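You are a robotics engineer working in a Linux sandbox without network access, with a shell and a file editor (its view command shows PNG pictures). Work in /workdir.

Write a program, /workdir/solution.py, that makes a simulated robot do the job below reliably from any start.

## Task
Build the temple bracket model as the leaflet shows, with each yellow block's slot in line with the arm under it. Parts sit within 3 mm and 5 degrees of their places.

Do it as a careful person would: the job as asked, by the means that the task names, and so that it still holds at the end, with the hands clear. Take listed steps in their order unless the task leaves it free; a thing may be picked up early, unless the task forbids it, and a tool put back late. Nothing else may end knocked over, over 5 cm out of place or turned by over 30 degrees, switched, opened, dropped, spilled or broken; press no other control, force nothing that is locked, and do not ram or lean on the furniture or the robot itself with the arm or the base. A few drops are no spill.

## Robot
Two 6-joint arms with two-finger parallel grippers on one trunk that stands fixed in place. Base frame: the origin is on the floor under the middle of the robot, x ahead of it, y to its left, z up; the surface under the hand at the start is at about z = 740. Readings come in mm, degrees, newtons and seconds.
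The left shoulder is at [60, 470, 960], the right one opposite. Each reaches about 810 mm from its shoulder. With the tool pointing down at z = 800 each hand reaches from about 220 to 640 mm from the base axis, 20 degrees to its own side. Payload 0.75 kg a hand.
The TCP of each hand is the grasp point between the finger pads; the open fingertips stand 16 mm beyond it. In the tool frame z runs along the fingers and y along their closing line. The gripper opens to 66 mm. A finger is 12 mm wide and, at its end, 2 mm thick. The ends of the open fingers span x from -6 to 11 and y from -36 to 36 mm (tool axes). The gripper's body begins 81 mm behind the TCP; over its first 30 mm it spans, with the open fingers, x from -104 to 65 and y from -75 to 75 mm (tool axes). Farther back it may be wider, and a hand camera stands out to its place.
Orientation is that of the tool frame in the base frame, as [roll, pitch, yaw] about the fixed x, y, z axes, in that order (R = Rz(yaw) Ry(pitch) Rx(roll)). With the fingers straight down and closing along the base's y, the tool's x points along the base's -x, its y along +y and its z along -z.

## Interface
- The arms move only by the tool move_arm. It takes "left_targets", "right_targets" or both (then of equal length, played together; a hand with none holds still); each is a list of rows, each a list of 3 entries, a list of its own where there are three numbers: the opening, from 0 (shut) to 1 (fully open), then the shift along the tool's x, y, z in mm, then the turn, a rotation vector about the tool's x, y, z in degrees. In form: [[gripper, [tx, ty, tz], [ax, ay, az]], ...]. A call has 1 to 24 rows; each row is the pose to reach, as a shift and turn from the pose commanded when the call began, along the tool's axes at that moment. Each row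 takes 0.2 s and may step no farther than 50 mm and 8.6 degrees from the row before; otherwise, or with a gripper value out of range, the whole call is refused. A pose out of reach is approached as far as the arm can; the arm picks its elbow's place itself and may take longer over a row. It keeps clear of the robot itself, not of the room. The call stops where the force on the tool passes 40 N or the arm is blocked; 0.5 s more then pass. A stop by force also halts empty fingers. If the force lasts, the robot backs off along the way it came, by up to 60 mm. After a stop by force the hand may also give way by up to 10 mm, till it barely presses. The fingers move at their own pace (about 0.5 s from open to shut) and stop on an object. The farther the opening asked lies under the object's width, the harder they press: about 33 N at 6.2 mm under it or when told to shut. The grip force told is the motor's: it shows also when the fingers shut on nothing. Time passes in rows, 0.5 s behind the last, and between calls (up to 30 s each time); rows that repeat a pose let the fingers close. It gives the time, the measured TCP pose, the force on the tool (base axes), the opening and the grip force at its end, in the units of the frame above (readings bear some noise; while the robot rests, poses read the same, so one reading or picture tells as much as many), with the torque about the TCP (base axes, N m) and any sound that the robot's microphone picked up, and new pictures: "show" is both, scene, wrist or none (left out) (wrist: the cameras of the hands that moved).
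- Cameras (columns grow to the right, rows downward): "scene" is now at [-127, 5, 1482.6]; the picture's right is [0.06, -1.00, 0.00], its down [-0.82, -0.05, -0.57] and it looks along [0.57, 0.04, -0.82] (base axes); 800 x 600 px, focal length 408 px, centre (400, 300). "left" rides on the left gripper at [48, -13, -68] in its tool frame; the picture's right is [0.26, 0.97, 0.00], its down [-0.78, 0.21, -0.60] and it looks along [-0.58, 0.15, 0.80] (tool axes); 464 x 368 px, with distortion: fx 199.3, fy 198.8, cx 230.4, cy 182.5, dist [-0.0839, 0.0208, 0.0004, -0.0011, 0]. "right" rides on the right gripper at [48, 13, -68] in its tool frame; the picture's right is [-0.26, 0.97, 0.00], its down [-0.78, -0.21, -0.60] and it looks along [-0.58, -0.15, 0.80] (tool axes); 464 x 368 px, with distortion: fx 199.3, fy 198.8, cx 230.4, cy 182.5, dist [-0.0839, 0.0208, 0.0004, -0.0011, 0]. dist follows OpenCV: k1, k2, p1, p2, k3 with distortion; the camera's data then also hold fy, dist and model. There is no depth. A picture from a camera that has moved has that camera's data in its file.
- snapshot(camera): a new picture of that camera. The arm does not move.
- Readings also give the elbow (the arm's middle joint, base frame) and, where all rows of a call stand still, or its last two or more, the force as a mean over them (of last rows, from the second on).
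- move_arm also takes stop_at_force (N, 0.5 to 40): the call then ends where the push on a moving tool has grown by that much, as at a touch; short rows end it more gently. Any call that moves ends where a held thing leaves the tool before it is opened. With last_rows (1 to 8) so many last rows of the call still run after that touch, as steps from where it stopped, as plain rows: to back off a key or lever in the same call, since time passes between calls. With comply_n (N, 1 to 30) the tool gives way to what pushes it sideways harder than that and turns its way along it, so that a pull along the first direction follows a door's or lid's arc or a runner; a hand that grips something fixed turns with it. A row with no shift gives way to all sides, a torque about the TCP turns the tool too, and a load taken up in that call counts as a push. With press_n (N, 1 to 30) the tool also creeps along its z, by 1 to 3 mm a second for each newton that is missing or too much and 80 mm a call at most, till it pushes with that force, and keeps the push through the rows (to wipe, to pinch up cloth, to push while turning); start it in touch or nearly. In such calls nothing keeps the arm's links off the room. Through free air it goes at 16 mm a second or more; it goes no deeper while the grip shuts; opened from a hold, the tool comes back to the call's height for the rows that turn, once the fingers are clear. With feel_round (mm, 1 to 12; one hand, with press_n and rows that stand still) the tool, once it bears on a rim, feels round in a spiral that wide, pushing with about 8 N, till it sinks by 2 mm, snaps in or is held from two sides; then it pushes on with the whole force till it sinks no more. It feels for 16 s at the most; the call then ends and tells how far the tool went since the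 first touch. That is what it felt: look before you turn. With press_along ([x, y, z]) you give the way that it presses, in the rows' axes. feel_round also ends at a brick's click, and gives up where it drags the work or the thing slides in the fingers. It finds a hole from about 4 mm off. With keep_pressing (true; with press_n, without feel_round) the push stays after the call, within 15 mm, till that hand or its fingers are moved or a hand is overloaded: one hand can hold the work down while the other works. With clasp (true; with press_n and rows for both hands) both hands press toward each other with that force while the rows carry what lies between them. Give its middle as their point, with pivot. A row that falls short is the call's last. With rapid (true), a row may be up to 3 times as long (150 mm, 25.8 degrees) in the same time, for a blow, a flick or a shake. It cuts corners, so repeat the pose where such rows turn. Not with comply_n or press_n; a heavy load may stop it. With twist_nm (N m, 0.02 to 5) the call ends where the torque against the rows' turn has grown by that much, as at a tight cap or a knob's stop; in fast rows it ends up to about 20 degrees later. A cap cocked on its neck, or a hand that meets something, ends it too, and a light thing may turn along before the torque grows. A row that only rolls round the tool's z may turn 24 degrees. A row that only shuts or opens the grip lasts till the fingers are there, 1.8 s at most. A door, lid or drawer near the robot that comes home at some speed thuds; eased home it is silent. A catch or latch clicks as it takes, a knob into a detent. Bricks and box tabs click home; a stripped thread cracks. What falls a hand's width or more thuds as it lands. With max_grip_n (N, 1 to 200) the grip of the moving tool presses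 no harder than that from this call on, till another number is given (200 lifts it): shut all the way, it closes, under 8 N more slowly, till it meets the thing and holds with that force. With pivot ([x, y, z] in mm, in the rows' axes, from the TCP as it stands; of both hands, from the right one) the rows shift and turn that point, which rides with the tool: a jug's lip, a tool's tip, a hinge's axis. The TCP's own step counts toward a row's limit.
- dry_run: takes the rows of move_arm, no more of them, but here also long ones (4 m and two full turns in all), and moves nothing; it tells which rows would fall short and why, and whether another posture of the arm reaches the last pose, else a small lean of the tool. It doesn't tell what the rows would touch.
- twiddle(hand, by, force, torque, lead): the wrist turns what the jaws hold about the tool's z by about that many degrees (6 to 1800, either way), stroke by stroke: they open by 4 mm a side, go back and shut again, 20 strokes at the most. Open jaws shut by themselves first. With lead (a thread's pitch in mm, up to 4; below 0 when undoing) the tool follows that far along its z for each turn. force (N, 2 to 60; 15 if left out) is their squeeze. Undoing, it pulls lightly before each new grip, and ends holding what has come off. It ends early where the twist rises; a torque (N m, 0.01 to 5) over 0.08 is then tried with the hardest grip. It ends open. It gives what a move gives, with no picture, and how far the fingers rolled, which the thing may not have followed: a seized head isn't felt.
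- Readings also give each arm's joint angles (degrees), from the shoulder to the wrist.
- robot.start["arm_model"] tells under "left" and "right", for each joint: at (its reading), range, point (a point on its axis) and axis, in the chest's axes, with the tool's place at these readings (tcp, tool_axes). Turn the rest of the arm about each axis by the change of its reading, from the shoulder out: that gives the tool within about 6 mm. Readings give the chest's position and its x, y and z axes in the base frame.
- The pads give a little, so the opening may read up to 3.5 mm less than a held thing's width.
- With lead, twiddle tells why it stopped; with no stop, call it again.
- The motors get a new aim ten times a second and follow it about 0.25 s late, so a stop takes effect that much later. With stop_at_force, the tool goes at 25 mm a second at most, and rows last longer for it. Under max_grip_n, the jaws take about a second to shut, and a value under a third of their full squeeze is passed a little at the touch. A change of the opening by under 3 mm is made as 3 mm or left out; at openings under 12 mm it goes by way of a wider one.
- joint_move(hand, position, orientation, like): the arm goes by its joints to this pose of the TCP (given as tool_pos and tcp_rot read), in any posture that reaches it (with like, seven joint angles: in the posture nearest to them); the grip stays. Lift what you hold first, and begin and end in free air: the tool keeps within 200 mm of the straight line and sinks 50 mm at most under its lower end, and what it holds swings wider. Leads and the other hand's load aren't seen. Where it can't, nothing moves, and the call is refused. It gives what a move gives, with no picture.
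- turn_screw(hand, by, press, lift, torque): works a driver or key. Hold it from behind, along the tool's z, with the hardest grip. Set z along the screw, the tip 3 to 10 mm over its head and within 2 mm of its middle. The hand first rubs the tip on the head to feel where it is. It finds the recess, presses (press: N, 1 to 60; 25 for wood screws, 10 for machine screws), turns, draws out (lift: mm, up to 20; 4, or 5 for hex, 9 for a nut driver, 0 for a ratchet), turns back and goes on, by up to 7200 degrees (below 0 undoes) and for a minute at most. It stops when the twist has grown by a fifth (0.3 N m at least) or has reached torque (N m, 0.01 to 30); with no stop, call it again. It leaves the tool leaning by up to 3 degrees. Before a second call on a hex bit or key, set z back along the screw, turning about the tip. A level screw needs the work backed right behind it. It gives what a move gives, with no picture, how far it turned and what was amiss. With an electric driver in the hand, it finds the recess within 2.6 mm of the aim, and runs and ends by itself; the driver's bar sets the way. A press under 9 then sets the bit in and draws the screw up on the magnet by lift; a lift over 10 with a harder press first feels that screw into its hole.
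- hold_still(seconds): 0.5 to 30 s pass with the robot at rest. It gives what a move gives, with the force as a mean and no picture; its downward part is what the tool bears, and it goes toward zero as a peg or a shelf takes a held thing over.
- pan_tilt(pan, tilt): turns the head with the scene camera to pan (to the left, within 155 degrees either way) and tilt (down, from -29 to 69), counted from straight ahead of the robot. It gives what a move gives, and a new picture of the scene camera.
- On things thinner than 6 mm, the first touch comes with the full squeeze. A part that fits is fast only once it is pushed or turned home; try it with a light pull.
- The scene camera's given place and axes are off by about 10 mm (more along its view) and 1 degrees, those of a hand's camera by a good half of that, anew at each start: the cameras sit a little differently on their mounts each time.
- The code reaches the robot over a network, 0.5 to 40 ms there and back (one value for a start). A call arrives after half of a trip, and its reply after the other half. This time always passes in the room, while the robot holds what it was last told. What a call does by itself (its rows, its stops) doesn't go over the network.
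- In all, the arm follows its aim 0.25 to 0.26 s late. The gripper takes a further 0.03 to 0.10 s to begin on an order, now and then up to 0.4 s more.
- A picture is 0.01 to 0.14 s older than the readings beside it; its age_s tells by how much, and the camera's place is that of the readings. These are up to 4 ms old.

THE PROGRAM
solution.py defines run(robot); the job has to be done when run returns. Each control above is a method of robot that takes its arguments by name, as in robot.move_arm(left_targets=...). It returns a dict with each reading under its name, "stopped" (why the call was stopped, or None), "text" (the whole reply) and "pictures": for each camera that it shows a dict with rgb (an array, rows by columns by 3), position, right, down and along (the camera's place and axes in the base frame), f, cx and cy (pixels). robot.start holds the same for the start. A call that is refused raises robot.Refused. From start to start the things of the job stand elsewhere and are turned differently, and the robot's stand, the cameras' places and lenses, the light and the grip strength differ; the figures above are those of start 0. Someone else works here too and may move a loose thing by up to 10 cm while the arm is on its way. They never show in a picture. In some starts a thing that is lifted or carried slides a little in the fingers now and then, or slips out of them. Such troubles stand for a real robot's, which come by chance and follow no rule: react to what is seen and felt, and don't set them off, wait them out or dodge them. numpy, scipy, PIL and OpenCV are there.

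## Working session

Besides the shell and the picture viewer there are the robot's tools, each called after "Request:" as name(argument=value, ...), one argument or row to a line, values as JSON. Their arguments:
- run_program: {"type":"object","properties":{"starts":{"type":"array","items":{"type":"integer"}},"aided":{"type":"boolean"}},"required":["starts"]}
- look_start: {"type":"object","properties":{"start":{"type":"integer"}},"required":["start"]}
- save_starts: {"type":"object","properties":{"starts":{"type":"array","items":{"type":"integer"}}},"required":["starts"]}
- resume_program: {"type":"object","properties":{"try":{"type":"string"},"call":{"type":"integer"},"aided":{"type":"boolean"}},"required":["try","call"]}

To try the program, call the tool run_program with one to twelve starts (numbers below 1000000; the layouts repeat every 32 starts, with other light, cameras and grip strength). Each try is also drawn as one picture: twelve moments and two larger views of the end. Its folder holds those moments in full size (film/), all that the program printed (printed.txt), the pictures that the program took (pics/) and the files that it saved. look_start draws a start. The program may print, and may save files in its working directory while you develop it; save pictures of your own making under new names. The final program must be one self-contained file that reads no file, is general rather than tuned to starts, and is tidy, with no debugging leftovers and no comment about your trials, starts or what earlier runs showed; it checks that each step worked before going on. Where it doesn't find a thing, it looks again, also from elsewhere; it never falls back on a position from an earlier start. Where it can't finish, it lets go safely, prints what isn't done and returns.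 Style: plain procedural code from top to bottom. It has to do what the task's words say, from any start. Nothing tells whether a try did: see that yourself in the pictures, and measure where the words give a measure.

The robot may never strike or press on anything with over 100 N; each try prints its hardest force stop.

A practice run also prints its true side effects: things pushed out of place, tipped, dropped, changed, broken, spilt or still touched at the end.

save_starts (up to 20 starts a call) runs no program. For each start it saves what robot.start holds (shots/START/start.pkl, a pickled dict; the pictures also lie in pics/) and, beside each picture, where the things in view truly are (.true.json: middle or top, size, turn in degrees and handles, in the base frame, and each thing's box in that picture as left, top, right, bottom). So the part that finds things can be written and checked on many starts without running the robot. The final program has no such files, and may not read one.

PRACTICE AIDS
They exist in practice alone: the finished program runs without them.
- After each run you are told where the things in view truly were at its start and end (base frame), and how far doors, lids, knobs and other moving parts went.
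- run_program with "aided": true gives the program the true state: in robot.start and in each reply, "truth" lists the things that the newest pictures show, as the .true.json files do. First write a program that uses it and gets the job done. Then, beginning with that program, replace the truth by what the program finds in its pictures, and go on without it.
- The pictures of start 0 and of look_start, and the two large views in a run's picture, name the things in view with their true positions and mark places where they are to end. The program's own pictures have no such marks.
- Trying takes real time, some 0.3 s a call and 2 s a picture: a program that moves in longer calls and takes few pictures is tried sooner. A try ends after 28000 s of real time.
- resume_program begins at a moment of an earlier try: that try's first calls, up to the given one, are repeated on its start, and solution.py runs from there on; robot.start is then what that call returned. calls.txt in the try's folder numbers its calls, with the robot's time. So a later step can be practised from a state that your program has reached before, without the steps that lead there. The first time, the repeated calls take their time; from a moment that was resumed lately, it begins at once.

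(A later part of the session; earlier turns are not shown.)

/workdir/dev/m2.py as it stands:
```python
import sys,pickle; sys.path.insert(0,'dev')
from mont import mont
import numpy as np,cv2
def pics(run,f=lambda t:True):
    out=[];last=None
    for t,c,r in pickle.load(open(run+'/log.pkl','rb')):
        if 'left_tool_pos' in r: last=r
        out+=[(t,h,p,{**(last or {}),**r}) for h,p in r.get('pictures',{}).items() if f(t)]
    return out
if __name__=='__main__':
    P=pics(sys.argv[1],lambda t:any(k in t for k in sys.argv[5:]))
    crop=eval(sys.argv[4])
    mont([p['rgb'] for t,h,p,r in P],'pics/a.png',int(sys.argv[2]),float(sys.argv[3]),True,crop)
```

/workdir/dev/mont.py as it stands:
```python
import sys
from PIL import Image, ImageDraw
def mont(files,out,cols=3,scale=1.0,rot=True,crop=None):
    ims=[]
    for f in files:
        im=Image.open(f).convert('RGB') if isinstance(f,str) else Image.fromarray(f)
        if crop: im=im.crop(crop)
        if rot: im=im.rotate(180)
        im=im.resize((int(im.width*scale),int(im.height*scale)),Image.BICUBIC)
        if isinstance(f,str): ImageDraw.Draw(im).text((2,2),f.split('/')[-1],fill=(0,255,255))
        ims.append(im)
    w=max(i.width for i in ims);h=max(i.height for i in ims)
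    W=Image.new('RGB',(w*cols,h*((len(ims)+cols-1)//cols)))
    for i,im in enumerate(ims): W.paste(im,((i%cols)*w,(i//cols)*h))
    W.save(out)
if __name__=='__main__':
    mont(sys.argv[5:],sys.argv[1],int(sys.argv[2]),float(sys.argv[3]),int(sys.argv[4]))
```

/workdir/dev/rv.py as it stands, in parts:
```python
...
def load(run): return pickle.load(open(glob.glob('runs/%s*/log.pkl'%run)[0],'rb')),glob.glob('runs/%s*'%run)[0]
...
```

```bash
cd /workdir; cat src/p3.py; cat dev/wrap.py; cat dev/x1.py; cat dev/sum.sh; cat dev/tr.sh
```

```text
# ---------------------------------------------------------------- finding things

def find_patch(picture, depth, width, yaws, rim_behind):
    """The front edge's middle of the grey rectangle on the table that stands out best, and how well it does."""
    step, rim = 3, 9
    kernel = np.pad(np.ones((depth // step, width // step), 'f4'), ((rim, rim * rim_behind), (rim, rim)))
    kernel = kernel / kernel.sum() - (1 - kernel) / (1 - kernel).sum()
    grid = np.stack(np.meshgrid(np.arange(-360, 360, step), np.arange(-700, 700, step), 0, indexing='ij'), -1)[:, :, 0]
    found = []
    for yaw in yaws:
        frame = pose((540, 0, TABLE + 3), (0, 0, yaw))
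        pixels = project(picture, apply(inverse(camera_of(picture)) @ frame, grid))
        fit = cv2.matchTemplate(sample(picture['matches'][COLOURS.index('grey')], pixels), kernel, cv2.TM_CCORR)
        row, column = np.unravel_index(fit.argmax(), fit.shape)
        found.append((fit.max(), frame @ pose(grid[row + rim, column + rim] + (-1.5, width / 2 - 1.5, -3))))
    return max(found, key=first)


def unexplained(picture, colour):
    """For each pixel: 1 where it has the colour and no known thing accounts for it, -1 where it speaks against one."""
    match = picture['matches'][COLOURS.index(colour)]
    covered, claimed = np.zeros((2,) + match.shape, 'u1')
    for shape, T in seen_bodies(picture):
        if shape is not SHAPES['table'] and apply(T, shape['middle'])[2] > -40:
            mask = silhouette(picture, shape, T)
            covered |= mask
            claimed |= mask * (shape['colour'] in (colour, None))
    claimed = cv2.dilate(claimed, np.ones((7, 7)))
    return np.where(match > 0.5, 1.0 - claimed, covered - 1.0).astype('f4')


def blobs(picture, evidence, farthest=1500):
    """The places on the table where unexplained colour is seen, each with its area in square mm."""
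    count, _, stats, middles = cv2.connectedComponentsWithStats((evidence > 0).astype('u1'))
    found = []
    for pixel, area in zip(middles[1:], stats[1:, cv2.CC_STAT_AREA]):
        if area >= 12:
            spot = on_level(picture, pixel, TABLE + 12)
            distance = apply(inverse(camera_of(picture)), spot)[2]
            area = area * (distance / picture['f']) ** 2
            if 190 < spot[0] < 830 and abs(spot[1]) < 620 and 0 < distance < farthest and area > 120:
                found.append((spot, area))
    return sorted(found, key=lambda entry: -entry[1])


def cover(picture, evidence, shape, T):
    """Slides a shape over the table to where it covers most of the evidence. Gives the share covered, too."""
    to_camera = inverse(camera_of(picture))
    for reach in (22, 8):
        middle = apply(to_camera @ T, shape['middle'])
        margin = int(np.clip(reach * picture['f'] / max(middle[2], 1), 2, 50))
        mask = silhouette(picture, shape, to_camera @ T)
        x, y, w, h = cv2.boundingRect(mask)
        if not w:
            return 0, 0, T
        window = np.pad(evidence, margin)[y:y + h + 2 * margin, x:x + w + 2 * margin]
        fit = cv2.matchTemplate(window, mask[y:y + h, x:x + w].astype('f4'), cv2.TM_CCORR)
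        shift = np.array(np.unravel_index(fit.argmax(), fit.shape))[::-1] - margin
        before = apply(T, shape['middle'])
        T = pose(on_level(picture, project(picture, middle) + shift, before[2]) - before) @ T
    return fit.max(), fit.max() / mask.sum(), T


def likely_poses(picture, evidence, kind, spot, tipped):
    """Poses of a part near a spot, each with the area and the share of it that the evidence covers."""
    shape, poses = SHAPES[kind], []
    pixel = project(picture, apply(inverse(camera_of(picture)), spot))
    for rest in rests(kind)[:None if tipped else 1]:
        for yaw in range(0, 180 if abs(rest[2, 2]) > 0.9 else 360, 15 if shape['radius'] < 55 else 6):
            T = levelled(kind, yawed(yaw) @ rest)
            middle = apply(T, shape['middle'])
            poses.append(cover(picture, evidence, shape, pose(on_level(picture, pixel, middle[2]) - middle) @ T) + (kind,))
    return poses


def missing_kinds(colour):
    known = [WORLD[name]['kind'] for name in things()]
    return [kind for kind, count in PARTS.items() if SHAPES[kind]['colour'] == colour and known.count(kind) < count]


def recognise(picture, poses):
    """Fits the edges of a part, starting from the likeliest poses of each way to lie, and keeps the best fit if
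    it is a good one."""
    tried, fits = [], []
    for _, covered, T, kind in sorted(poses, key=first, reverse=True):
        alike = [U for other, U in tried if other == kind and length(U[2, :3] - T[2, :3]) < 0.1]
        if covered > 0.3 and len(alike) < 6 and all(length(as_vector(inverse(T) @ U)[3:]) > 20 for U in alike):
            tried.append((kind, T))
            name = add_thing(kind, None, T, table_play(8, 15))
            report = adjust([picture], [name], (5, 3, 3, 2), still=True)[0]
            if agrees(report, name, 0.72):
                fits.append((report[name]['support'] * report[name]['share'], kind, pose_of(name)))
            del WORLD[name]
    if fits:
        _, kind, T = max(fits, key=first)
        add_thing(kind, None, levelled(kind, T), table_play(3, 5))


def discover(picture, colours, tipped=False):
    """Enters the missing parts that the picture shows into the map."""
    for colour in colours:
        passed = []
        while missing_kinds(colour):
            evidence = unexplained(picture, colour)
            spots = [spot for spot, _ in blobs(picture, evidence, 300 if picture['camera'] in HANDS else 1500)
                     if all(length(spot - other) > 3 for other in passed)]
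            if not spots:
                break
            passed.append(spots[0])
            poses = [entry for kind in missing_kinds(colour)
                     for entry in likely_poses(picture, evidence, kind, spots[0], tipped)]
            if picture['camera'] in HANDS:
                recognise(picture, poses)
            else:
                _, covered, T, kind = max(poses, key=first)
                if covered > 0.4:
                    add_thing(kind, None, T, table_play(3, 5))


def mount_fits(picture):
    """How a hand's camera may truly sit, judged by where it shows the open fingertips, and how well each way fits."""
    mount, fits = WORLD[picture['camera']]['mount'], []
    name = add_thing('fingertips', picture['camera'], np.eye(4), (5, 5, 5, 0.6, 0.6, 0.6), 'fingertips')
    for distance in range(-15, 16, 5):
        WORLD[name]['offset'] = np.r_[distance * mount[:3, 2], 0, 0, 0]
        report = adjust([picture], [name], (6, 12, 8, 5, 3, 2), [name], still=True)[0]
        fits.append((report[name]['share'] * agrees(report, name), inverse(as_pose(WORLD[name]['offset'])) @ mount))
    del WORLD[name]
    return fits


def viewpoints(hands, spot, distance, tilts=(0, 15, 30, 45, 60), more=()):
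    """Poses from which a hand's camera shows the spot, the easiest first. They keep clear of the map's things
    and of `more` bodies."""
    obstacles = bodies_of(things()) + list(more)
    views = []
    for hand, heading, tilt, farther in itertools.product(hands, range(-120, 121, 20), tilts, (0, 50)):
        T = pose(spot, (0, 0, heading)) @ pitched(-tilt) @ DOWN @ pose((0, 0, -distance - farther))
        views.append((strain(hand, T) + ((tilt - tilts[0]) / 50) ** 2 + farther / 50, hand, T))
    for cost, hand, T in sorted(views, key=first):
        if cost < np.inf and gap(hand_bodies(hand, T, FULL_OPENING), obstacles, 35) >= 35:
            to_camera = inverse(T @ WORLD[hand]['mount'])
            seen = apply(to_camera, spot)
            depth = cast([(shape, to_camera @ U) for shape, U in obstacles], seen[None] / seen[2])[0][0]
            if depth > seen[2] - 40:
                yield hand, T


def view(robot, hands, spot, attempt=0, distance=130):
    """Looks at a spot with a hand camera, if one gets there; each further attempt comes from another side."""
    chosen = []
    for hand, T in viewpoints(hands, spot, distance):
        if all(hand != other or length(as_vector(inverse(T) @ U)[3:]) > 35 for other, U in chosen):
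            chosen.append((hand, T))
        if len(chosen) > attempt:
            break
    if chosen:
        hand, T = chosen[attempt % len(chosen)]
        park(robot, other_hand(hand))
        WORLD[hand]['opening'] = FULL_OPENING
        travel(robot, hand, T)
        return snapshot(robot, hand)


def overview(robot, attempt=0):
    """A picture from the head, its centre shifted so that the map lies on it."""
    for hand in HANDS:
        park(robot, hand)
    reply = robot.pan_tilt(pan=(0, 12, -12)[attempt % 3], tilt=(50, 46, 54)[attempt % 3])
    take_readings(reply)
    picture = prepared(reply['pictures']['scene'], 'scene')
    total = -1e-3 * (np.mgrid[-15:16, -15:16] ** 2).sum(0)
    for shape, T in seen_bodies(picture):
        if shape['colour']:
            match = np.pad(picture['matches'][COLOURS.index(shape['colour'])], 15)
            total += cv2.matchTemplate(match, silhouette(picture, shape, T).astype('f4'), cv2.TM_CCORR)
    down, right = np.array(np.unravel_index(total.argmax(), total.shape)) - 15
    return {**picture, 'cx': picture['cx'] + right, 'cy': picture['cy'] + down}


def find_fixtures(robot):
    """Finds the leaflet, the base, and the column in its holder."""
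    for attempt in range(3):
        picture = overview(robot, attempt)
        leaflet_fit, leaflet = find_patch(picture, 81, 426, range(-44, 45, 2), False)
        base_fit, base = find_patch(picture, 114, 111, [0], True)
        discover(picture, ['red'])
        if leaflet_fit > 0.55 and base_fit > 0.55 and not missing_kinds('red'):
            add_thing('leaflet', None, leaflet, np.zeros(6), 'leaflet')
            add_thing('base', None, base @ pose((53, 0, 0)), np.zeros(6), 'base')
            x, y = WORLD.pop('column 1')['home'][:2, 3]
            add_thing('holder', None, pose((x - 5, y, TABLE)), (6, 6, 0.1, 0.1, 0.1, 8), 'holder')
            add_thing('column', 'holder', pose((0, 0, HOLDER_TOP - COLUMN_FOOT)), SEAT_PLAY['column'])
            discover(picture, ['blue', 'green', 'orange'])
            return
    raise Setback('the leaflet, the base or the column is not to be seen')


def find_bearings(robot, hand):
    """Learns how the hand's camera sits, and the arm's errors from looks at the base."""
    fits, good = mount_fits(prepared(robot.start['pictures'][hand], hand)), 0
    for attempt in range(8):
        picture = view(robot, [hand], pose_of('base')[:3, 3], attempt, 150)
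        if picture is None:
            break
        if not good:
            fits += mount_fits(picture)
            share, WORLD[hand]['mount'] = max(fits, key=first)
            if share < 0.93 - 0.05 * attempt:
                continue
        if agrees(explain([picture]), 'base'):
            WORLD[hand]['known'] = True
            good += 1
            if good == 2:
                return
    raise Setback(f'the {hand} camera does not recognise the base')


def is_gone(picture, name):
    """Whether a thing's colour is missing at a place that the picture shows well."""
    bodies = seen_bodies(picture, [name])
    pixels = np.argwhere(silhouette(picture, *bodies[0]))[:, ::-1]
    if not len(pixels):
        return False
    seen = pixels[cast(bodies, rays(picture, pixels))[1] == 0]
    match = cv2.dilate(picture['matches'][COLOURS.index(bodies[0][0]['colour'])], np.ones((5, 5)))
    return len(seen) > 0.4 * len(pixels) and match[seen[:, 1], seen[:, 0]].mean() < 0.55


def find_parts(robot):
    """Brings the map of the loose parts up to date. All stand upright at first; later one may have fallen."""
    later, base = 'sides' in WORLD['table'], pose_of('base')[:3, 3]
    for attempt in range(4):
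        scene = overview(robot, attempt)
        for name in loose_parts():
            if is_gone(scene, name):
                del WORLD[name]
        discover(scene, [] if later else ['blue', 'green', 'orange'])
        hidden = [base + (x, y, 10) for x, y in ((110, 0), (60, 130), (60, -130), (-100, 0))] if attempt else []
        for colour in COLOURS[:5]:
            visited = []
            while missing_kinds(colour):
                seen = sorted((spot for spot, _ in blobs(scene, unexplained(scene, colour))), key=lambda s: length(s - base))
                spots = [spot for spot in seen + hidden if all(length(spot - other) > 30 for other in visited)]
                if not spots:
                    break
                visited.append(spots[0])
                picture = view(robot, HANDS, spots[0], attempt)
                if picture:
                    explain([picture])
                    discover(picture, [colour], later)
        if not any(missing_kinds(colour) for colour in COLOURS[:5]):
            break
    footprints = [apply(T, shape['skin'])[:, :2] for shape, T in bodies_of(things()) if shape['colour']]
    WORLD['table'].setdefault('sides', ConvexHull(np.vstack(footprints)).equations)


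# ======== dev wrapper
import pickle as _pk, time as _tm, traceback as _tb
np.set_printoptions(precision=1, suppress=True, linewidth=220)
_LOG = []; _OUT = []; _S = dict(call=0, depth=0, clock=0)
def _p(*a): _OUT.append('[%d %.0f] ' % (_S['call'], _S['clock']) + ' '.join(str(x) for x in a))
def _state():
    return {n: {k: (v.copy() if isinstance(v, np.ndarray) else v) for k, v in t.items() if k != 'shape'} for n, t in WORLD.items()}
def _short(n): return n.replace('the ', '').replace(' block on ', '/').replace('short ', 's').replace('middle ', 'm').replace('long ', 'l').replace('block ', 'k').replace('blue', 'B').replace('green', 'G').replace(' ', '')
class _Robot:
    def __init__(s, r): s.r = r; s.start = r.start; s.Refused = r.Refused
    def __getattr__(s, name):
        def f(**k):
            rep = getattr(s.r, name)(**k); _S['call'] += 1; _S['clock'] = rep.get('clock', _S['clock'])
            for p in rep.get('pictures', {}).values(): p['call'] = _S['call']
            if rep.get('truth'): _LOG.append(('truth', _S['call'], rep['truth']))
            if rep.get('stopped'): _p('STOPPED', rep['stopped'], rep['left_ft_force'], rep['right_ft_force'])
            if 'sound' in rep.get('text', '').lower() or 'heard' in rep.get('text', '').lower(): _p('SOUND', [l for l in rep['text'].split('\n') if 'sound' in l.lower() or 'heard' in l.lower()])
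            if 'short' in rep.get('text', '').replace('short blue', '').replace('short green', ''): _p('SHORT', [l[:200] for l in rep['text'].split('\n') if 'short' in l])
            return rep
        return f
def _slim(p): return {k: v for k, v in p.items() if k not in ('image', 'matches', 'rgb')}
_explain = explain
def explain(pictures, suspect=None):
    before = _state(); T0 = {p['camera']: pose_of(p['camera']) for p in pictures}; t = _tm.process_time()
    rep = _explain(pictures, suspect)
    _LOG.append(('look', [_slim(p) for p in pictures], before, _state(), suspect, rep))
    _p('  look', *[(h[0], str(as_vector(inverse(T) @ pose_of(h)))) for h, T in T0.items()], '%.1fs' % (_tm.process_time() - t),
       ' '.join('%s:%d/%.2f' % (_short(n), r['expected'], r['share']) for n, r in rep.items() if r['expected'] > 8 and (r['share'] < .75 or n == suspect or WORLD[n]['on'] in HANDS)))
    return rep
_discover = discover
def discover(picture, *a, **k):
    before = _state(); _discover(picture, *a, **k)
    _LOG.append(('discover', [_slim(picture)], before, _state(), a, None))
    _p('  discover', picture['camera'], [(_short(n), str(as_vector(pose_of(n))[[0, 1, 5]])) for n in WORLD if n not in before])
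_glide = glide
def glide(robot, hand, T):
    d = T[:3, 3] - pose_of(hand)[:3, 3]; _glide(robot, hand, T)
    _p('    glide', d, 'err', offset_from(T, pose_of(hand)))
_nudge = nudge
def nudge(robot, name, T, slack, free=True):
    d = T[:3, 3] - pose_of(name)[:3, 3]; _nudge(robot, name, T, slack, free)
    _p('    nudge', d, 'err', offset_from(T, pose_of(name)), '' if free else 'contact')
_follow = follow
def follow(robot, hand, route, free=True):
    q0 = WORLD[hand]['joints']; _follow(robot, hand, route, free)
    if WORLD[hand]['command'] is None: _p('DESYNC', WORLD[hand]['joints'] - route[-1])
    _LOG.append(('move', hand, q0, route[-1], WORLD[hand]['joints'], None if WORLD[hand]['command'] is None else backward(hand, WORLD[hand]['command']), len(route), free))
_misfit = misfit
def misfit(part, seat):
    m = _misfit(part, seat); _p('   misfit', as_vector(inverse(seat) @ pose_of(part)), 'side %.1f' % m[0]); return m
_plan = plan
def plan(c, seat):
    t = _tm.process_time(); _LOG.append(('plan', _S['call'], _state(), list(c), seat)); r = _plan(c, seat); G = r[1][0][2]
    _p(' plan', r[0], as_vector(pose_of(r[0]))[[0, 1, 5]], 'up', pose_of(r[0])[2, :3], r[1][0][1], 'tcp', G[:3, 3], 'z', G[:3, 2], [(m[0].__name__, str(m[1][:3, 3]) if len(m) > 1 else '') for m in r[1][1:]], '%.1fs' % (_tm.process_time() - t))
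    return r
def _traced(name, show=lambda *a: ''):
    f = globals()[name]
    def g(robot, *a, **k):
        _p(name, show(*a)); _LOG.append(('call', _S['call'], name, _state(), a))
        try: return f(robot, *a, **k)
        except Setback as e:
            _p('SETBACK in', name, e); raise
    g.__name__ = name; globals()[name] = g
for _n in ('make_room', 'hand_over', 'put_away', 'watch', 'pick', 'set_down', 'insert', 'release', 'seated', 'free_hands', 'find_parts', 'find_bearings'): _traced(_n)
_traced('build_step', lambda *a: '=========== ' + a[0])
_traced('travel', lambda h, T: (h, str(T[:3, 3]), str(joints_for(h, T))))
_run = run
def run(robot):
    try: _run(_Robot(robot))
    except Exception:
        _p(_tb.format_exc()); print(_tb.format_exc()[-600:])
    finally:
        _LOG.append(('end', _S['call'], _state()))
        open('trace.txt', 'w').write('\n'.join(_OUT) + '\n'); _pk.dump(_LOG, open('log.pkl', 'wb'))
        print('placed', 20 - len(steps_left()), 'calls', _S['call'], 'cpu %.0f' % _tm.process_time())
from rv import *
L,d=load(sys.argv[1])
l=[l for l in L if l[0]=='plan' and l[1]>=int(sys.argv[2])][0]
set_world(l[2]); c,seat=l[3],l[4]; kind=WORLD[c[0]]['kind']
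print('seat',as_vector(seat), 'leaflet',as_vector(pose_of('leaflet')),'errors',WORLD['left']['error'][6:9],WORLD['right']['error'][6:9])
for lab,T in [('seat',seat)]+[(n,pose_of(n)) for n in c]:
    r=list(holds(kind,T,bodies_besides(lab))); print(lab,as_vector(T)[[0,1,5]],' '.join('%s%d:%.1f'%(x[1][0],i%(len(r)//2),x[0]) for i,x in enumerate(r) if x[0]<np.inf)[:400])
    r=list(holds(kind,T,bodies_of(['base']))); print('    free',' '.join('%s%d:%.1f'%(x[1][0],i%(len(r)//2),x[0]) for i,x in enumerate(r) if x[0]<np.inf)[:400])
#!/bin/bash
# sum.sh RUNPREFIX : setbacks of each start with the step they were in
for d in /workdir/runs/$1*; do echo "== $(basename $d) $(tail -1 $d/printed.txt)"
awk '/=====/{step=$0; sub(/.*=== the /,"",step); sub(/ block on the /,"/",step)} /SETBACK in/{m=$0; sub(/.*SETBACK in [a-z_]* /,"",m); if ($1!=last) print "  " $1, "<" step ">", $5, m; last=$1} /SOUND|Error/{print "  " substr($0,1,150)}' $d/trace.txt | head -${2:-8} | cut -c1-150; done
#!/bin/bash
# tr.sh RUN from to [pattern to drop]
awk -F'[][ ]' -v a=$2 -v b=$3 '$2>=a && $2<=b' /workdir/runs/$1/trace.txt | grep -v "${4:-XXXX}" | sed -e 's/  */ /g' -e 's/\[ /[/g' -e "s/[()']//g" | cut -c1-${W:-130}
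```

```bash
cd /workdir/dev; cat rv.py | head -40; for r in 022_start5:745 022_start3:1004 022_start9:969; do echo == $r; python3 x1.py ${r%%:*} ${r##*:}; done; python3 map.py 022_start3 022_start5 022_start9 022_start4
```

```text
"""replay viewer: rv.py RUN call [call...]  (suffix r: refit with the present code)"""
from h import *
from PIL import Image
def load(run): return pickle.load(open(glob.glob('runs/%s*/log.pkl'%run)[0],'rb')),glob.glob('runs/%s*'%run)[0]
def set_world(W):
    WORLD.clear()
    for n,t in W.items():
        if n=='trunk': continue
        WORLD[n]={k:(v.copy() if isinstance(v,np.ndarray) else v) for k,v in t.items()}
        if 'kind' in t: WORLD[n]['shape']=SHAPES[t['kind']]
_files={}
def picture_of(d,L,p):
    if d not in _files:
        _files[d]=[(f,json.load(open(f))) for f in sorted(glob.glob(d+'/pics/*.json')) if 'true' not in f]
    order=list(dict.fromkeys((q['call'],q['camera']) for l in L if l[0] in('look','discover') for q in l[1]))
    c=[f for f,j in _files[d] if f.endswith(p['camera']+'.json') and length(np.array(j['position'])-p['position'])<.15 and length(np.array(j['along'])-p['along'])<.002]
    return prepared({**p,'rgb':np.array(Image.open(c[-1][:-5]+'.png').convert('RGB'))},p['camera'])
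def entry(L,call,kind='look'):
    return [l for l in L if l[0]==kind and l[1][0]['call']>=call][0]
if __name__=='__main__':
    L,d=load(sys.argv[1]); ims=[]
    for a in sys.argv[2:]:
        l=entry(L,int(a.rstrip('rdbn')),'discover' if 'd' in a else 'look'); P=[picture_of(d,L,p) for p in l[1]]
        if 'r' in a: set_world(l[2]); print(fmt(explain(P,l[4])))
        else: set_world(l[2 if 'b' in a else 3])
        ims+=[overlay(p) if 'n' not in a else cv2.resize(p['rgb'],None,fx=2,fy=2,interpolation=cv2.INTER_CUBIC) for p in P]
    mont(ims,'pics/a.png',2 if len(ims)<5 else 3,1 if len(ims)<3 else .8 if len(ims)<5 else .66)
== 022_start5:745
== 022_start3:1004
== 022_start9:969Traceback (most recent call last):
  File "/workdir/dev/x1.py", line 2, in <module>
    L,d=load(sys.argv[1])
        ~~~~^^^^^^^^^^^^^
  File "/workdir/dev/rv.py", line 4, in load
    def load(run): return pickle.load(open(glob.glob('runs/%s*/log.pkl'%run)[0],'rb')),glob.glob('runs/%s*'%run)[0]
                                           ~~~~~~~~~~~~~~~~~~~~~~~~~~~~~~~~~^^^
IndexError: list index out of range
Traceback (most recent call last):
  File "/workdir/dev/x1.py", line 2, in <module>
    L,d=load(sys.argv[1])
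        ~~~~^^^^^^^^^^^^^
  File "/workdir/dev/rv.py", line 4, in load
    def load(run): return pickle.load(open(glob.glob('runs/%s*/log.pkl'%run)[0],'rb')),glob.glob('runs/%s*'%run)[0]
                                           ~~~~~~~~~~~~~~~~~~~~~~~~~~~~~~~~~^^^
IndexError: list index out of range
Traceback (most recent call last):
  File "/workdir/dev/x1.py", line 2, in <module>
    L,d=load(sys.argv[1])
        ~~~~^^^^^^^^^^^^^
  File "/workdir/dev/rv.py", line 4, in load
    def load(run): return pickle.load(open(glob.glob('runs/%s*/log.pkl'%run)[0],'rb')),glob.glob('runs/%s*'%run)[0]
                                           ~~~~~~~~~~~~~~~~~~~~~~~~~~~~~~~~~^^^
IndexError: list index out of range
Traceback (most recent call last):
  File "/workdir/dev/map.py", line 16, in <module>
    L,d=load(run); l=[l for l in L if l[0]=='plan'][-1]; set_world(l[2]); im,px=topview()
        ~~~~^^^^^
  File "/workdir/dev/rv.py", line 4, in load
    def load(run): return pickle.load(open(glob.glob('runs/%s*/log.pkl'%run)[0],'rb')),glob.glob('runs/%s*'%run)[0]
                                           ~~~~~~~~~~~~~~~~~~~~~~~~~~~~~~~~~^^^
IndexError: list index out of range
```

```bash
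cd /workdir; for r in 022_start5:745 022_start3:1004 022_start9:969; do echo == $r; python3 dev/x1.py ${r%%:*} ${r##*:}; done; python3 dev/map.py 022_start3 022_start5 022_start9 022_start4
```

```text
== 022_start5:745
seat [582.4   31.27 925.73  -0.01  -0.29   0.09] leaflet [684.05 172.47 740.     0.     0.    14.  ] errors [2.37 2.85 0.  ] [0.16 1.3  1.26]
seat [582.4   31.27   0.09] 
    free l0:1.3 l9:0.6
block 3 [ 520.05 -289.12   80.84] r1:0.3 r2:0.1 r3:0.0 r4:0.0 r5:0.0 r6:0.1 r7:0.3 r11:1.5 r12:0.5 r13:0.4 r14:0.4 r15:0.5 r16:0.7 r17:0.8 r18:1.1 r19:2.4
    free r1:0.3 r2:0.1 r3:0.0 r4:0.0 r5:0.0 r6:0.1 r7:0.2 r8:0.4 r9:1.4 r11:0.9 r12:0.5 r13:0.4 r14:0.4 r15:0.5 r16:0.7 r17:0.8 r18:1.1 r19:2.4
block 9 [ 663.4  -268.28   86.2 ] r11:1.5 r12:1.5 r15:0.4 r16:0.5 r17:0.7 r18:1.1 r19:2.1
    free r11:0.9 r12:1.5 r15:0.4 r16:0.5 r17:0.7 r18:1.1 r19:2.1
block 12 [ 370.69 -305.32   89.23] r1:0.3 r2:0.1 r3:0.0 r4:0.0 r5:0.0 r6:0.1 r7:0.4 r8:0.7 r9:1.6 r11:1.3 r12:0.5 r13:0.4 r14:0.6 r15:1.0 r16:1.1 r17:1.6
    free r1:0.3 r2:0.1 r3:0.0 r4:0.0 r5:0.0 r6:0.1 r7:0.4 r8:0.7 r9:1.6 r11:0.7 r12:0.5 r13:0.4 r14:0.6 r15:1.0 r16:1.1 r17:1.6
block 11 [ 479.11 -357.58   79.06] r1:0.3 r2:0.1 r3:0.0 r4:0.0 r5:0.0 r6:0.1 r7:0.2 r8:0.5 r9:1.5 r11:0.7 r12:0.5 r13:0.4 r14:0.4 r15:0.7 r16:1.1 r17:1.3 r18:2.5
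    free r1:0.3 r2:0.1 r3:0.0 r4:0.0 r5:0.0 r6:0.1 r7:0.2 r8:0.5 r9:1.3 r11:0.7 r12:0.5 r13:0.4 r14:0.4 r15:0.7 r16:1.0 r17:1.1 r18:1.7 r19:3.0
== 022_start3:1004
seat [511.64 184.61 924.28  -0.11   0.37  89.54] leaflet [654.69 367.34 740.     0.     0.    16.  ] errors [-7.81  5.19  2.55] [-28.72   1.2    1.27]
seat [511.64 184.61  89.54] l0:0.6 l1:0.3 l2:0.1 l3:0.2 l4:0.0 l5:0.0 l6:0.1 l7:0.2 l8:0.2 l9:0.4 l10:2.0 l11:1.7 l12:1.6 l13:1.6 l14:1.3 l15:1.4 l16:1.4 l17:1.5 l18:1.6 l19:1.7
    free l0:0.6 l1:0.3 l2:0.1 l3:0.2 l4:0.0 l5:0.0 l6:0.1 l7:0.2 l8:0.2 l9:0.4 l10:1.0 l11:0.7 l12:0.7 l13:0.7 l14:0.4 l15:0.4 l16:0.5 l17:0.6 l18:0.6 l19:0.8
block 3 [618.02 -61.53  88.3 ] 
    free 
block 4 [ 687.36 -131.34   85.28] 
    free 
== 022_start9:969
seat [400.12  64.39 924.61  -0.09  -0.12   0.35] leaflet [625.17 209.08 740.     0.     0.    16.  ] errors [-11.86 -13.07   0.83] [-15.35 -16.92   0.32]
seat [400.12  64.39   0.35] l0:0.6 l1:0.3 l2:0.1 l3:0.0 l4:0.0 l5:0.0 l6:0.1 l7:0.2 l8:0.2 l9:0.4 l10:2.2 l11:1.7 l12:1.5 l13:1.4 l14:1.3 l15:1.4 l16:1.4 l17:1.5 l18:1.6 l19:2.0 r10:2.1 r17:1.6 r18:1.6 r19:1.9
    free l0:0.6 l1:0.3 l2:0.1 l3:0.0 l4:0.0 l5:0.0 l6:0.1 l7:0.2 l8:0.2 l9:0.4 l10:1.0 l11:0.7 l12:0.5 l13:0.4 l14:0.4 l15:0.4 l16:0.5 l17:0.6 l18:0.6 l19:0.8 r10:1.0 r17:0.7 r18:0.6 r19:0.8
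block 10 [ 675.33 -129.29  100.25] 
    free 
```

View /workdir/pics/a.png

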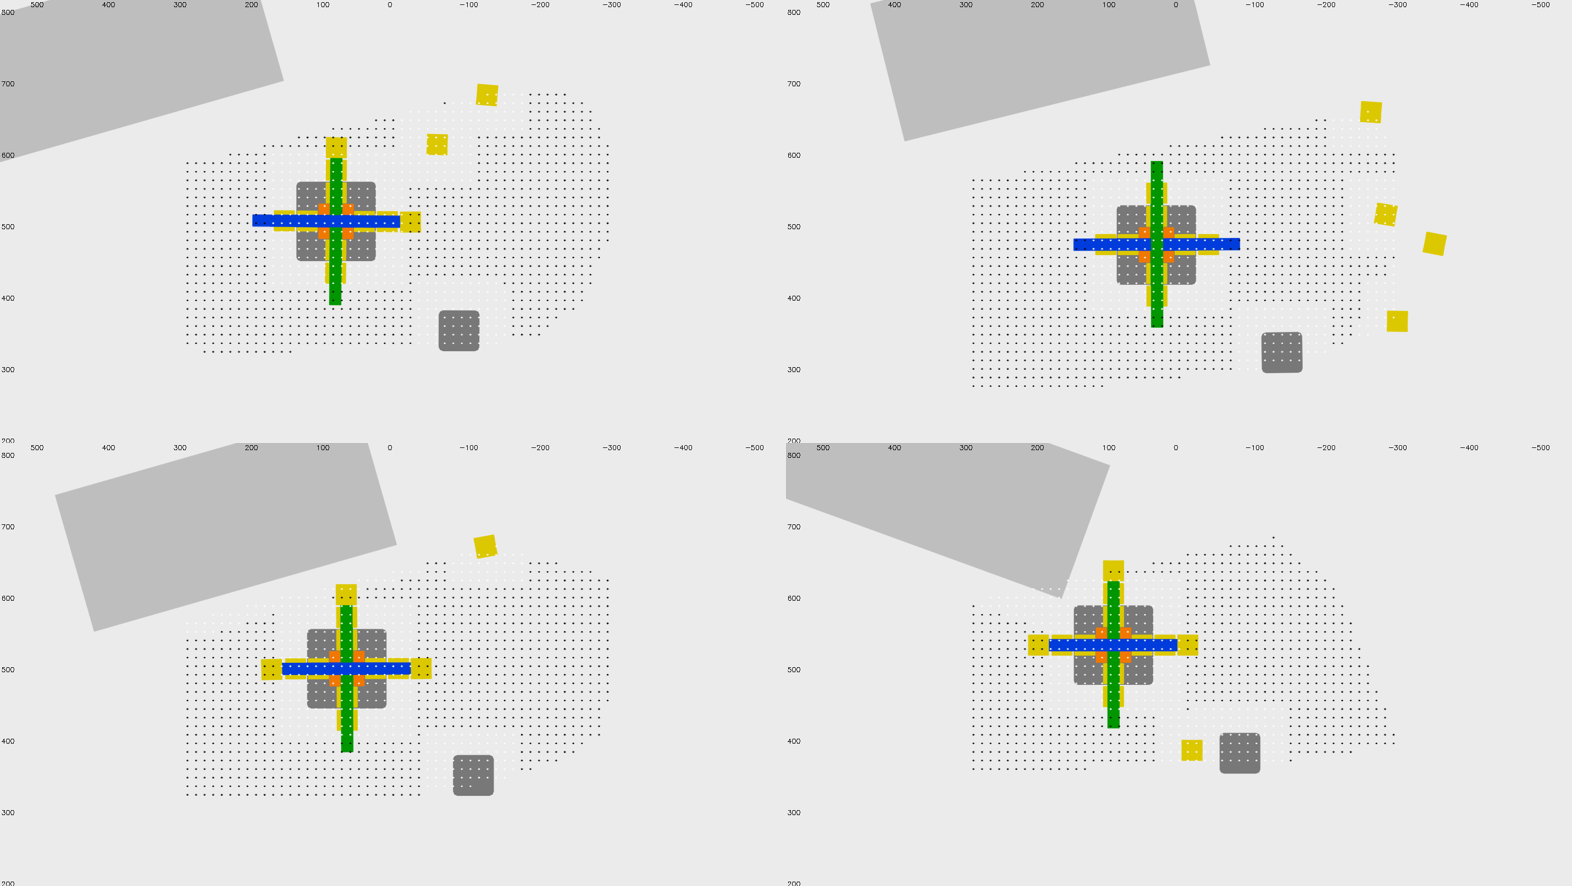

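```bash
cd /workdir; cat dev/h.py | head -40; ls shots | tr '\n' ' '; ls shots/3 shots/3/pics; python3 -c "
import json,glob
j=json.load(open(glob.glob('shots/3/pics/*scene*.true.json')[0])); print(json.dumps(j)[:1500])"
```

```text
import sys,glob,pickle,json,time
sys.path.insert(0,'/workdir/dev')
import numpy as np, cv2
np.set_printoptions(precision=2,suppress=True,linewidth=200)
for _f in sorted(glob.glob('/workdir/src/p*.py')): exec(compile(open(_f).read(),_f,'exec'),globals())
if 'GRIPS' not in globals(): GRIPS={k:1 for k in SHAPES if SHAPES[k]['colour'] not in (None,'grey','dark')}
from m2 import pics
from mont import mont
def overlay(picture,names=None,scale=2,reach=2):
    names=names or in_view([picture])
    im=cv2.resize(picture['rgb'],None,fx=scale,fy=scale,interpolation=cv2.INTER_CUBIC)
    if not names: return im
    points,along,owner,colour,outline,trust=visible_edges(picture,seen_bodies(picture,names),len(names))
    if len(points):
        pixels=project(picture,points)
        tangent = project(picture, points + 0.05 * along) - pixels
        across = tangent[:, ::-1] * (-1, 1) / length(tangent)[:, None]
        off,w,fi=find_edges(picture,pixels,across,colour,outline,reach); w=w*fi
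        for p,o,ww,ol in zip(pixels,off,w,outline):
            good=abs(o)<.9 and ww>.08
            c=((0,255,255) if ol else (255,255,255)) if good else ((255,0,255) if ol else (120,120,255))
            cv2.circle(im,tuple(((p+.5)*scale*16-8).astype(int).tolist()),10,c,-1,cv2.LINE_AA,4)
    return im
def fmt(rep): return ' '.join('%s:%d/%.2f'%(n,r['expected'],r['share']) for n,r in rep.items())
0 1 10 11 12 13 14 15 16 17 18 19 2 3 4 5 6 7 8 9 shots/3:
pics
start.pkl

shots/3/pics:
000_left.json
000_left.png
000_left.true.json
000_right.json
000_right.png
000_right.true.json
000_scene.json
000_scene.png
000_scene.true.json
{"time_s": 0.0, "things": [{"name": "red column", "centre": [370.0, -95.0, 789.0], "size": [34.0, 36.0, 88.0], "yaw": -90.0, "tilt": 0, "foot_top_z": [745.0, 833.0], "box": [420, 374, 436, 402]}, {"name": "capital block", "centre": [371.0, -190.0, 754.0], "size": [48.0, 48.0, 29.0], "yaw": -78.0, "tilt": 0, "foot_top_z": [740.0, 769.0], "box": [454, 381, 482, 407]}, {"name": "short blue arm", "centre": [431.0, 167.0, 753.0], "size": [104.0, 16.0, 26.0], "yaw": -89.0, "tilt": 0, "foot_top_z": [740.0, 766.0], "box": [296, 374, 339, 386]}, {"name": "short green arm", "centre": [340.0, 313.0, 753.0], "size": [104.0, 16.0, 26.0], "yaw": -99.0, "tilt": 0, "foot_top_z": [740.0, 766.0], "box": [223, 409, 271, 424]}, {"name": "bearing block", "centre": [385.0, -35.0, 749.0], "size": [28.0, 28.0, 18.0], "yaw": -85.0, "tilt": 0, "foot_top_z": [740.0, 758.0], "box": [395, 386, 408, 400]}, {"name": "bearing block", "centre": [434.0, -120.0, 749.0], "size": [28.0, 28.0, 18.0], "yaw": -77.0, "tilt": 0, "foot_top_z": [740.0, 758.0], "box": [427, 368, 442, 381]}, {"name": "bearing block", "centre": [457.0, -231.0, 749.0], "size": [28.0, 28.0, 18.0], "yaw": -101.0,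 "tilt": 0, "foot_top_z": [740.0, 758.0], "box": [471, 359, 483, 372]}, {"name": "bearing block", "centre": [409.0, -262.0, 749.0], "size": [28.0, 28.0, 18.0], "yaw": -77.0, "tilt": 0, "foot_top_z": [740.0, 758.0], "box": [485, 374, 502, 389]}, {"name": "middle blue arm", "centre": [399.0, 346.0, 753.0], "size": [168.0, 16.0, 26.0], 
```

```bash
cd /workdir; cat > dev/z1.py <<'E'
from h import *
for s in range(20):
    j=json.load(open('shots/%d/pics/000_scene.true.json'%s))
    out=[]
    for t in j['things']:
        x,y,z=t['centre']; d=min(np.hypot(x-60,y-470),np.hypot(x-60,y+470))
        if 'base' in t['name'].split(): b=(x,y)
        if d>600 and 'leaf' not in t['name']: out.append('%s(%d,%d,%d)d%d'%(t['name'][:9],x,y,t['yaw'],d))
    print(s,sum('bearing' in t['name'] for t in j['things']),' '.join(out))
E
python3 dev/z1.py
```

```text
0 8 
1 8 bearing b(603,-118,-94)d647
2 8 
3 8 bearing b(628,-60,-91)d700 bearing b(636,-149,-115)d659
4 8 bearing b(551,-20,-126)d666 bearing b(539,-105,-89)d602 bearing b(633,-58,-72)d705
5 8 bearing b(552,-90,-122)d621
6 8 bearing b(617,-26,-85)d712 bearing b(644,-94,-62)d694
7 8 bearing b(600,-112,-125)d647
8 8 
9 8 bearing b(609,-41,-55)d696 bearing b(532,-67,-59)d620
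10 8 bearing b(649,-96,-70)d697
11 8 
12 8 bearing b(501,-45,-98)d612 bearing b(580,-14,-72)d691
13 8 long gree(576,-29,-84)d678
14 8 
15 8 bearing b(555,-61,-95)d642 bearing b(595,-196,-62)d601
16 8 bearing b(594,-164,-59)d615
17 8 bearing b(581,-72,-108)d655
18 8 bearing b(589,-158,-97)d614
19 8 bearing b(605,6,-124)d715 bearing b(652,-89,-123)d704
```

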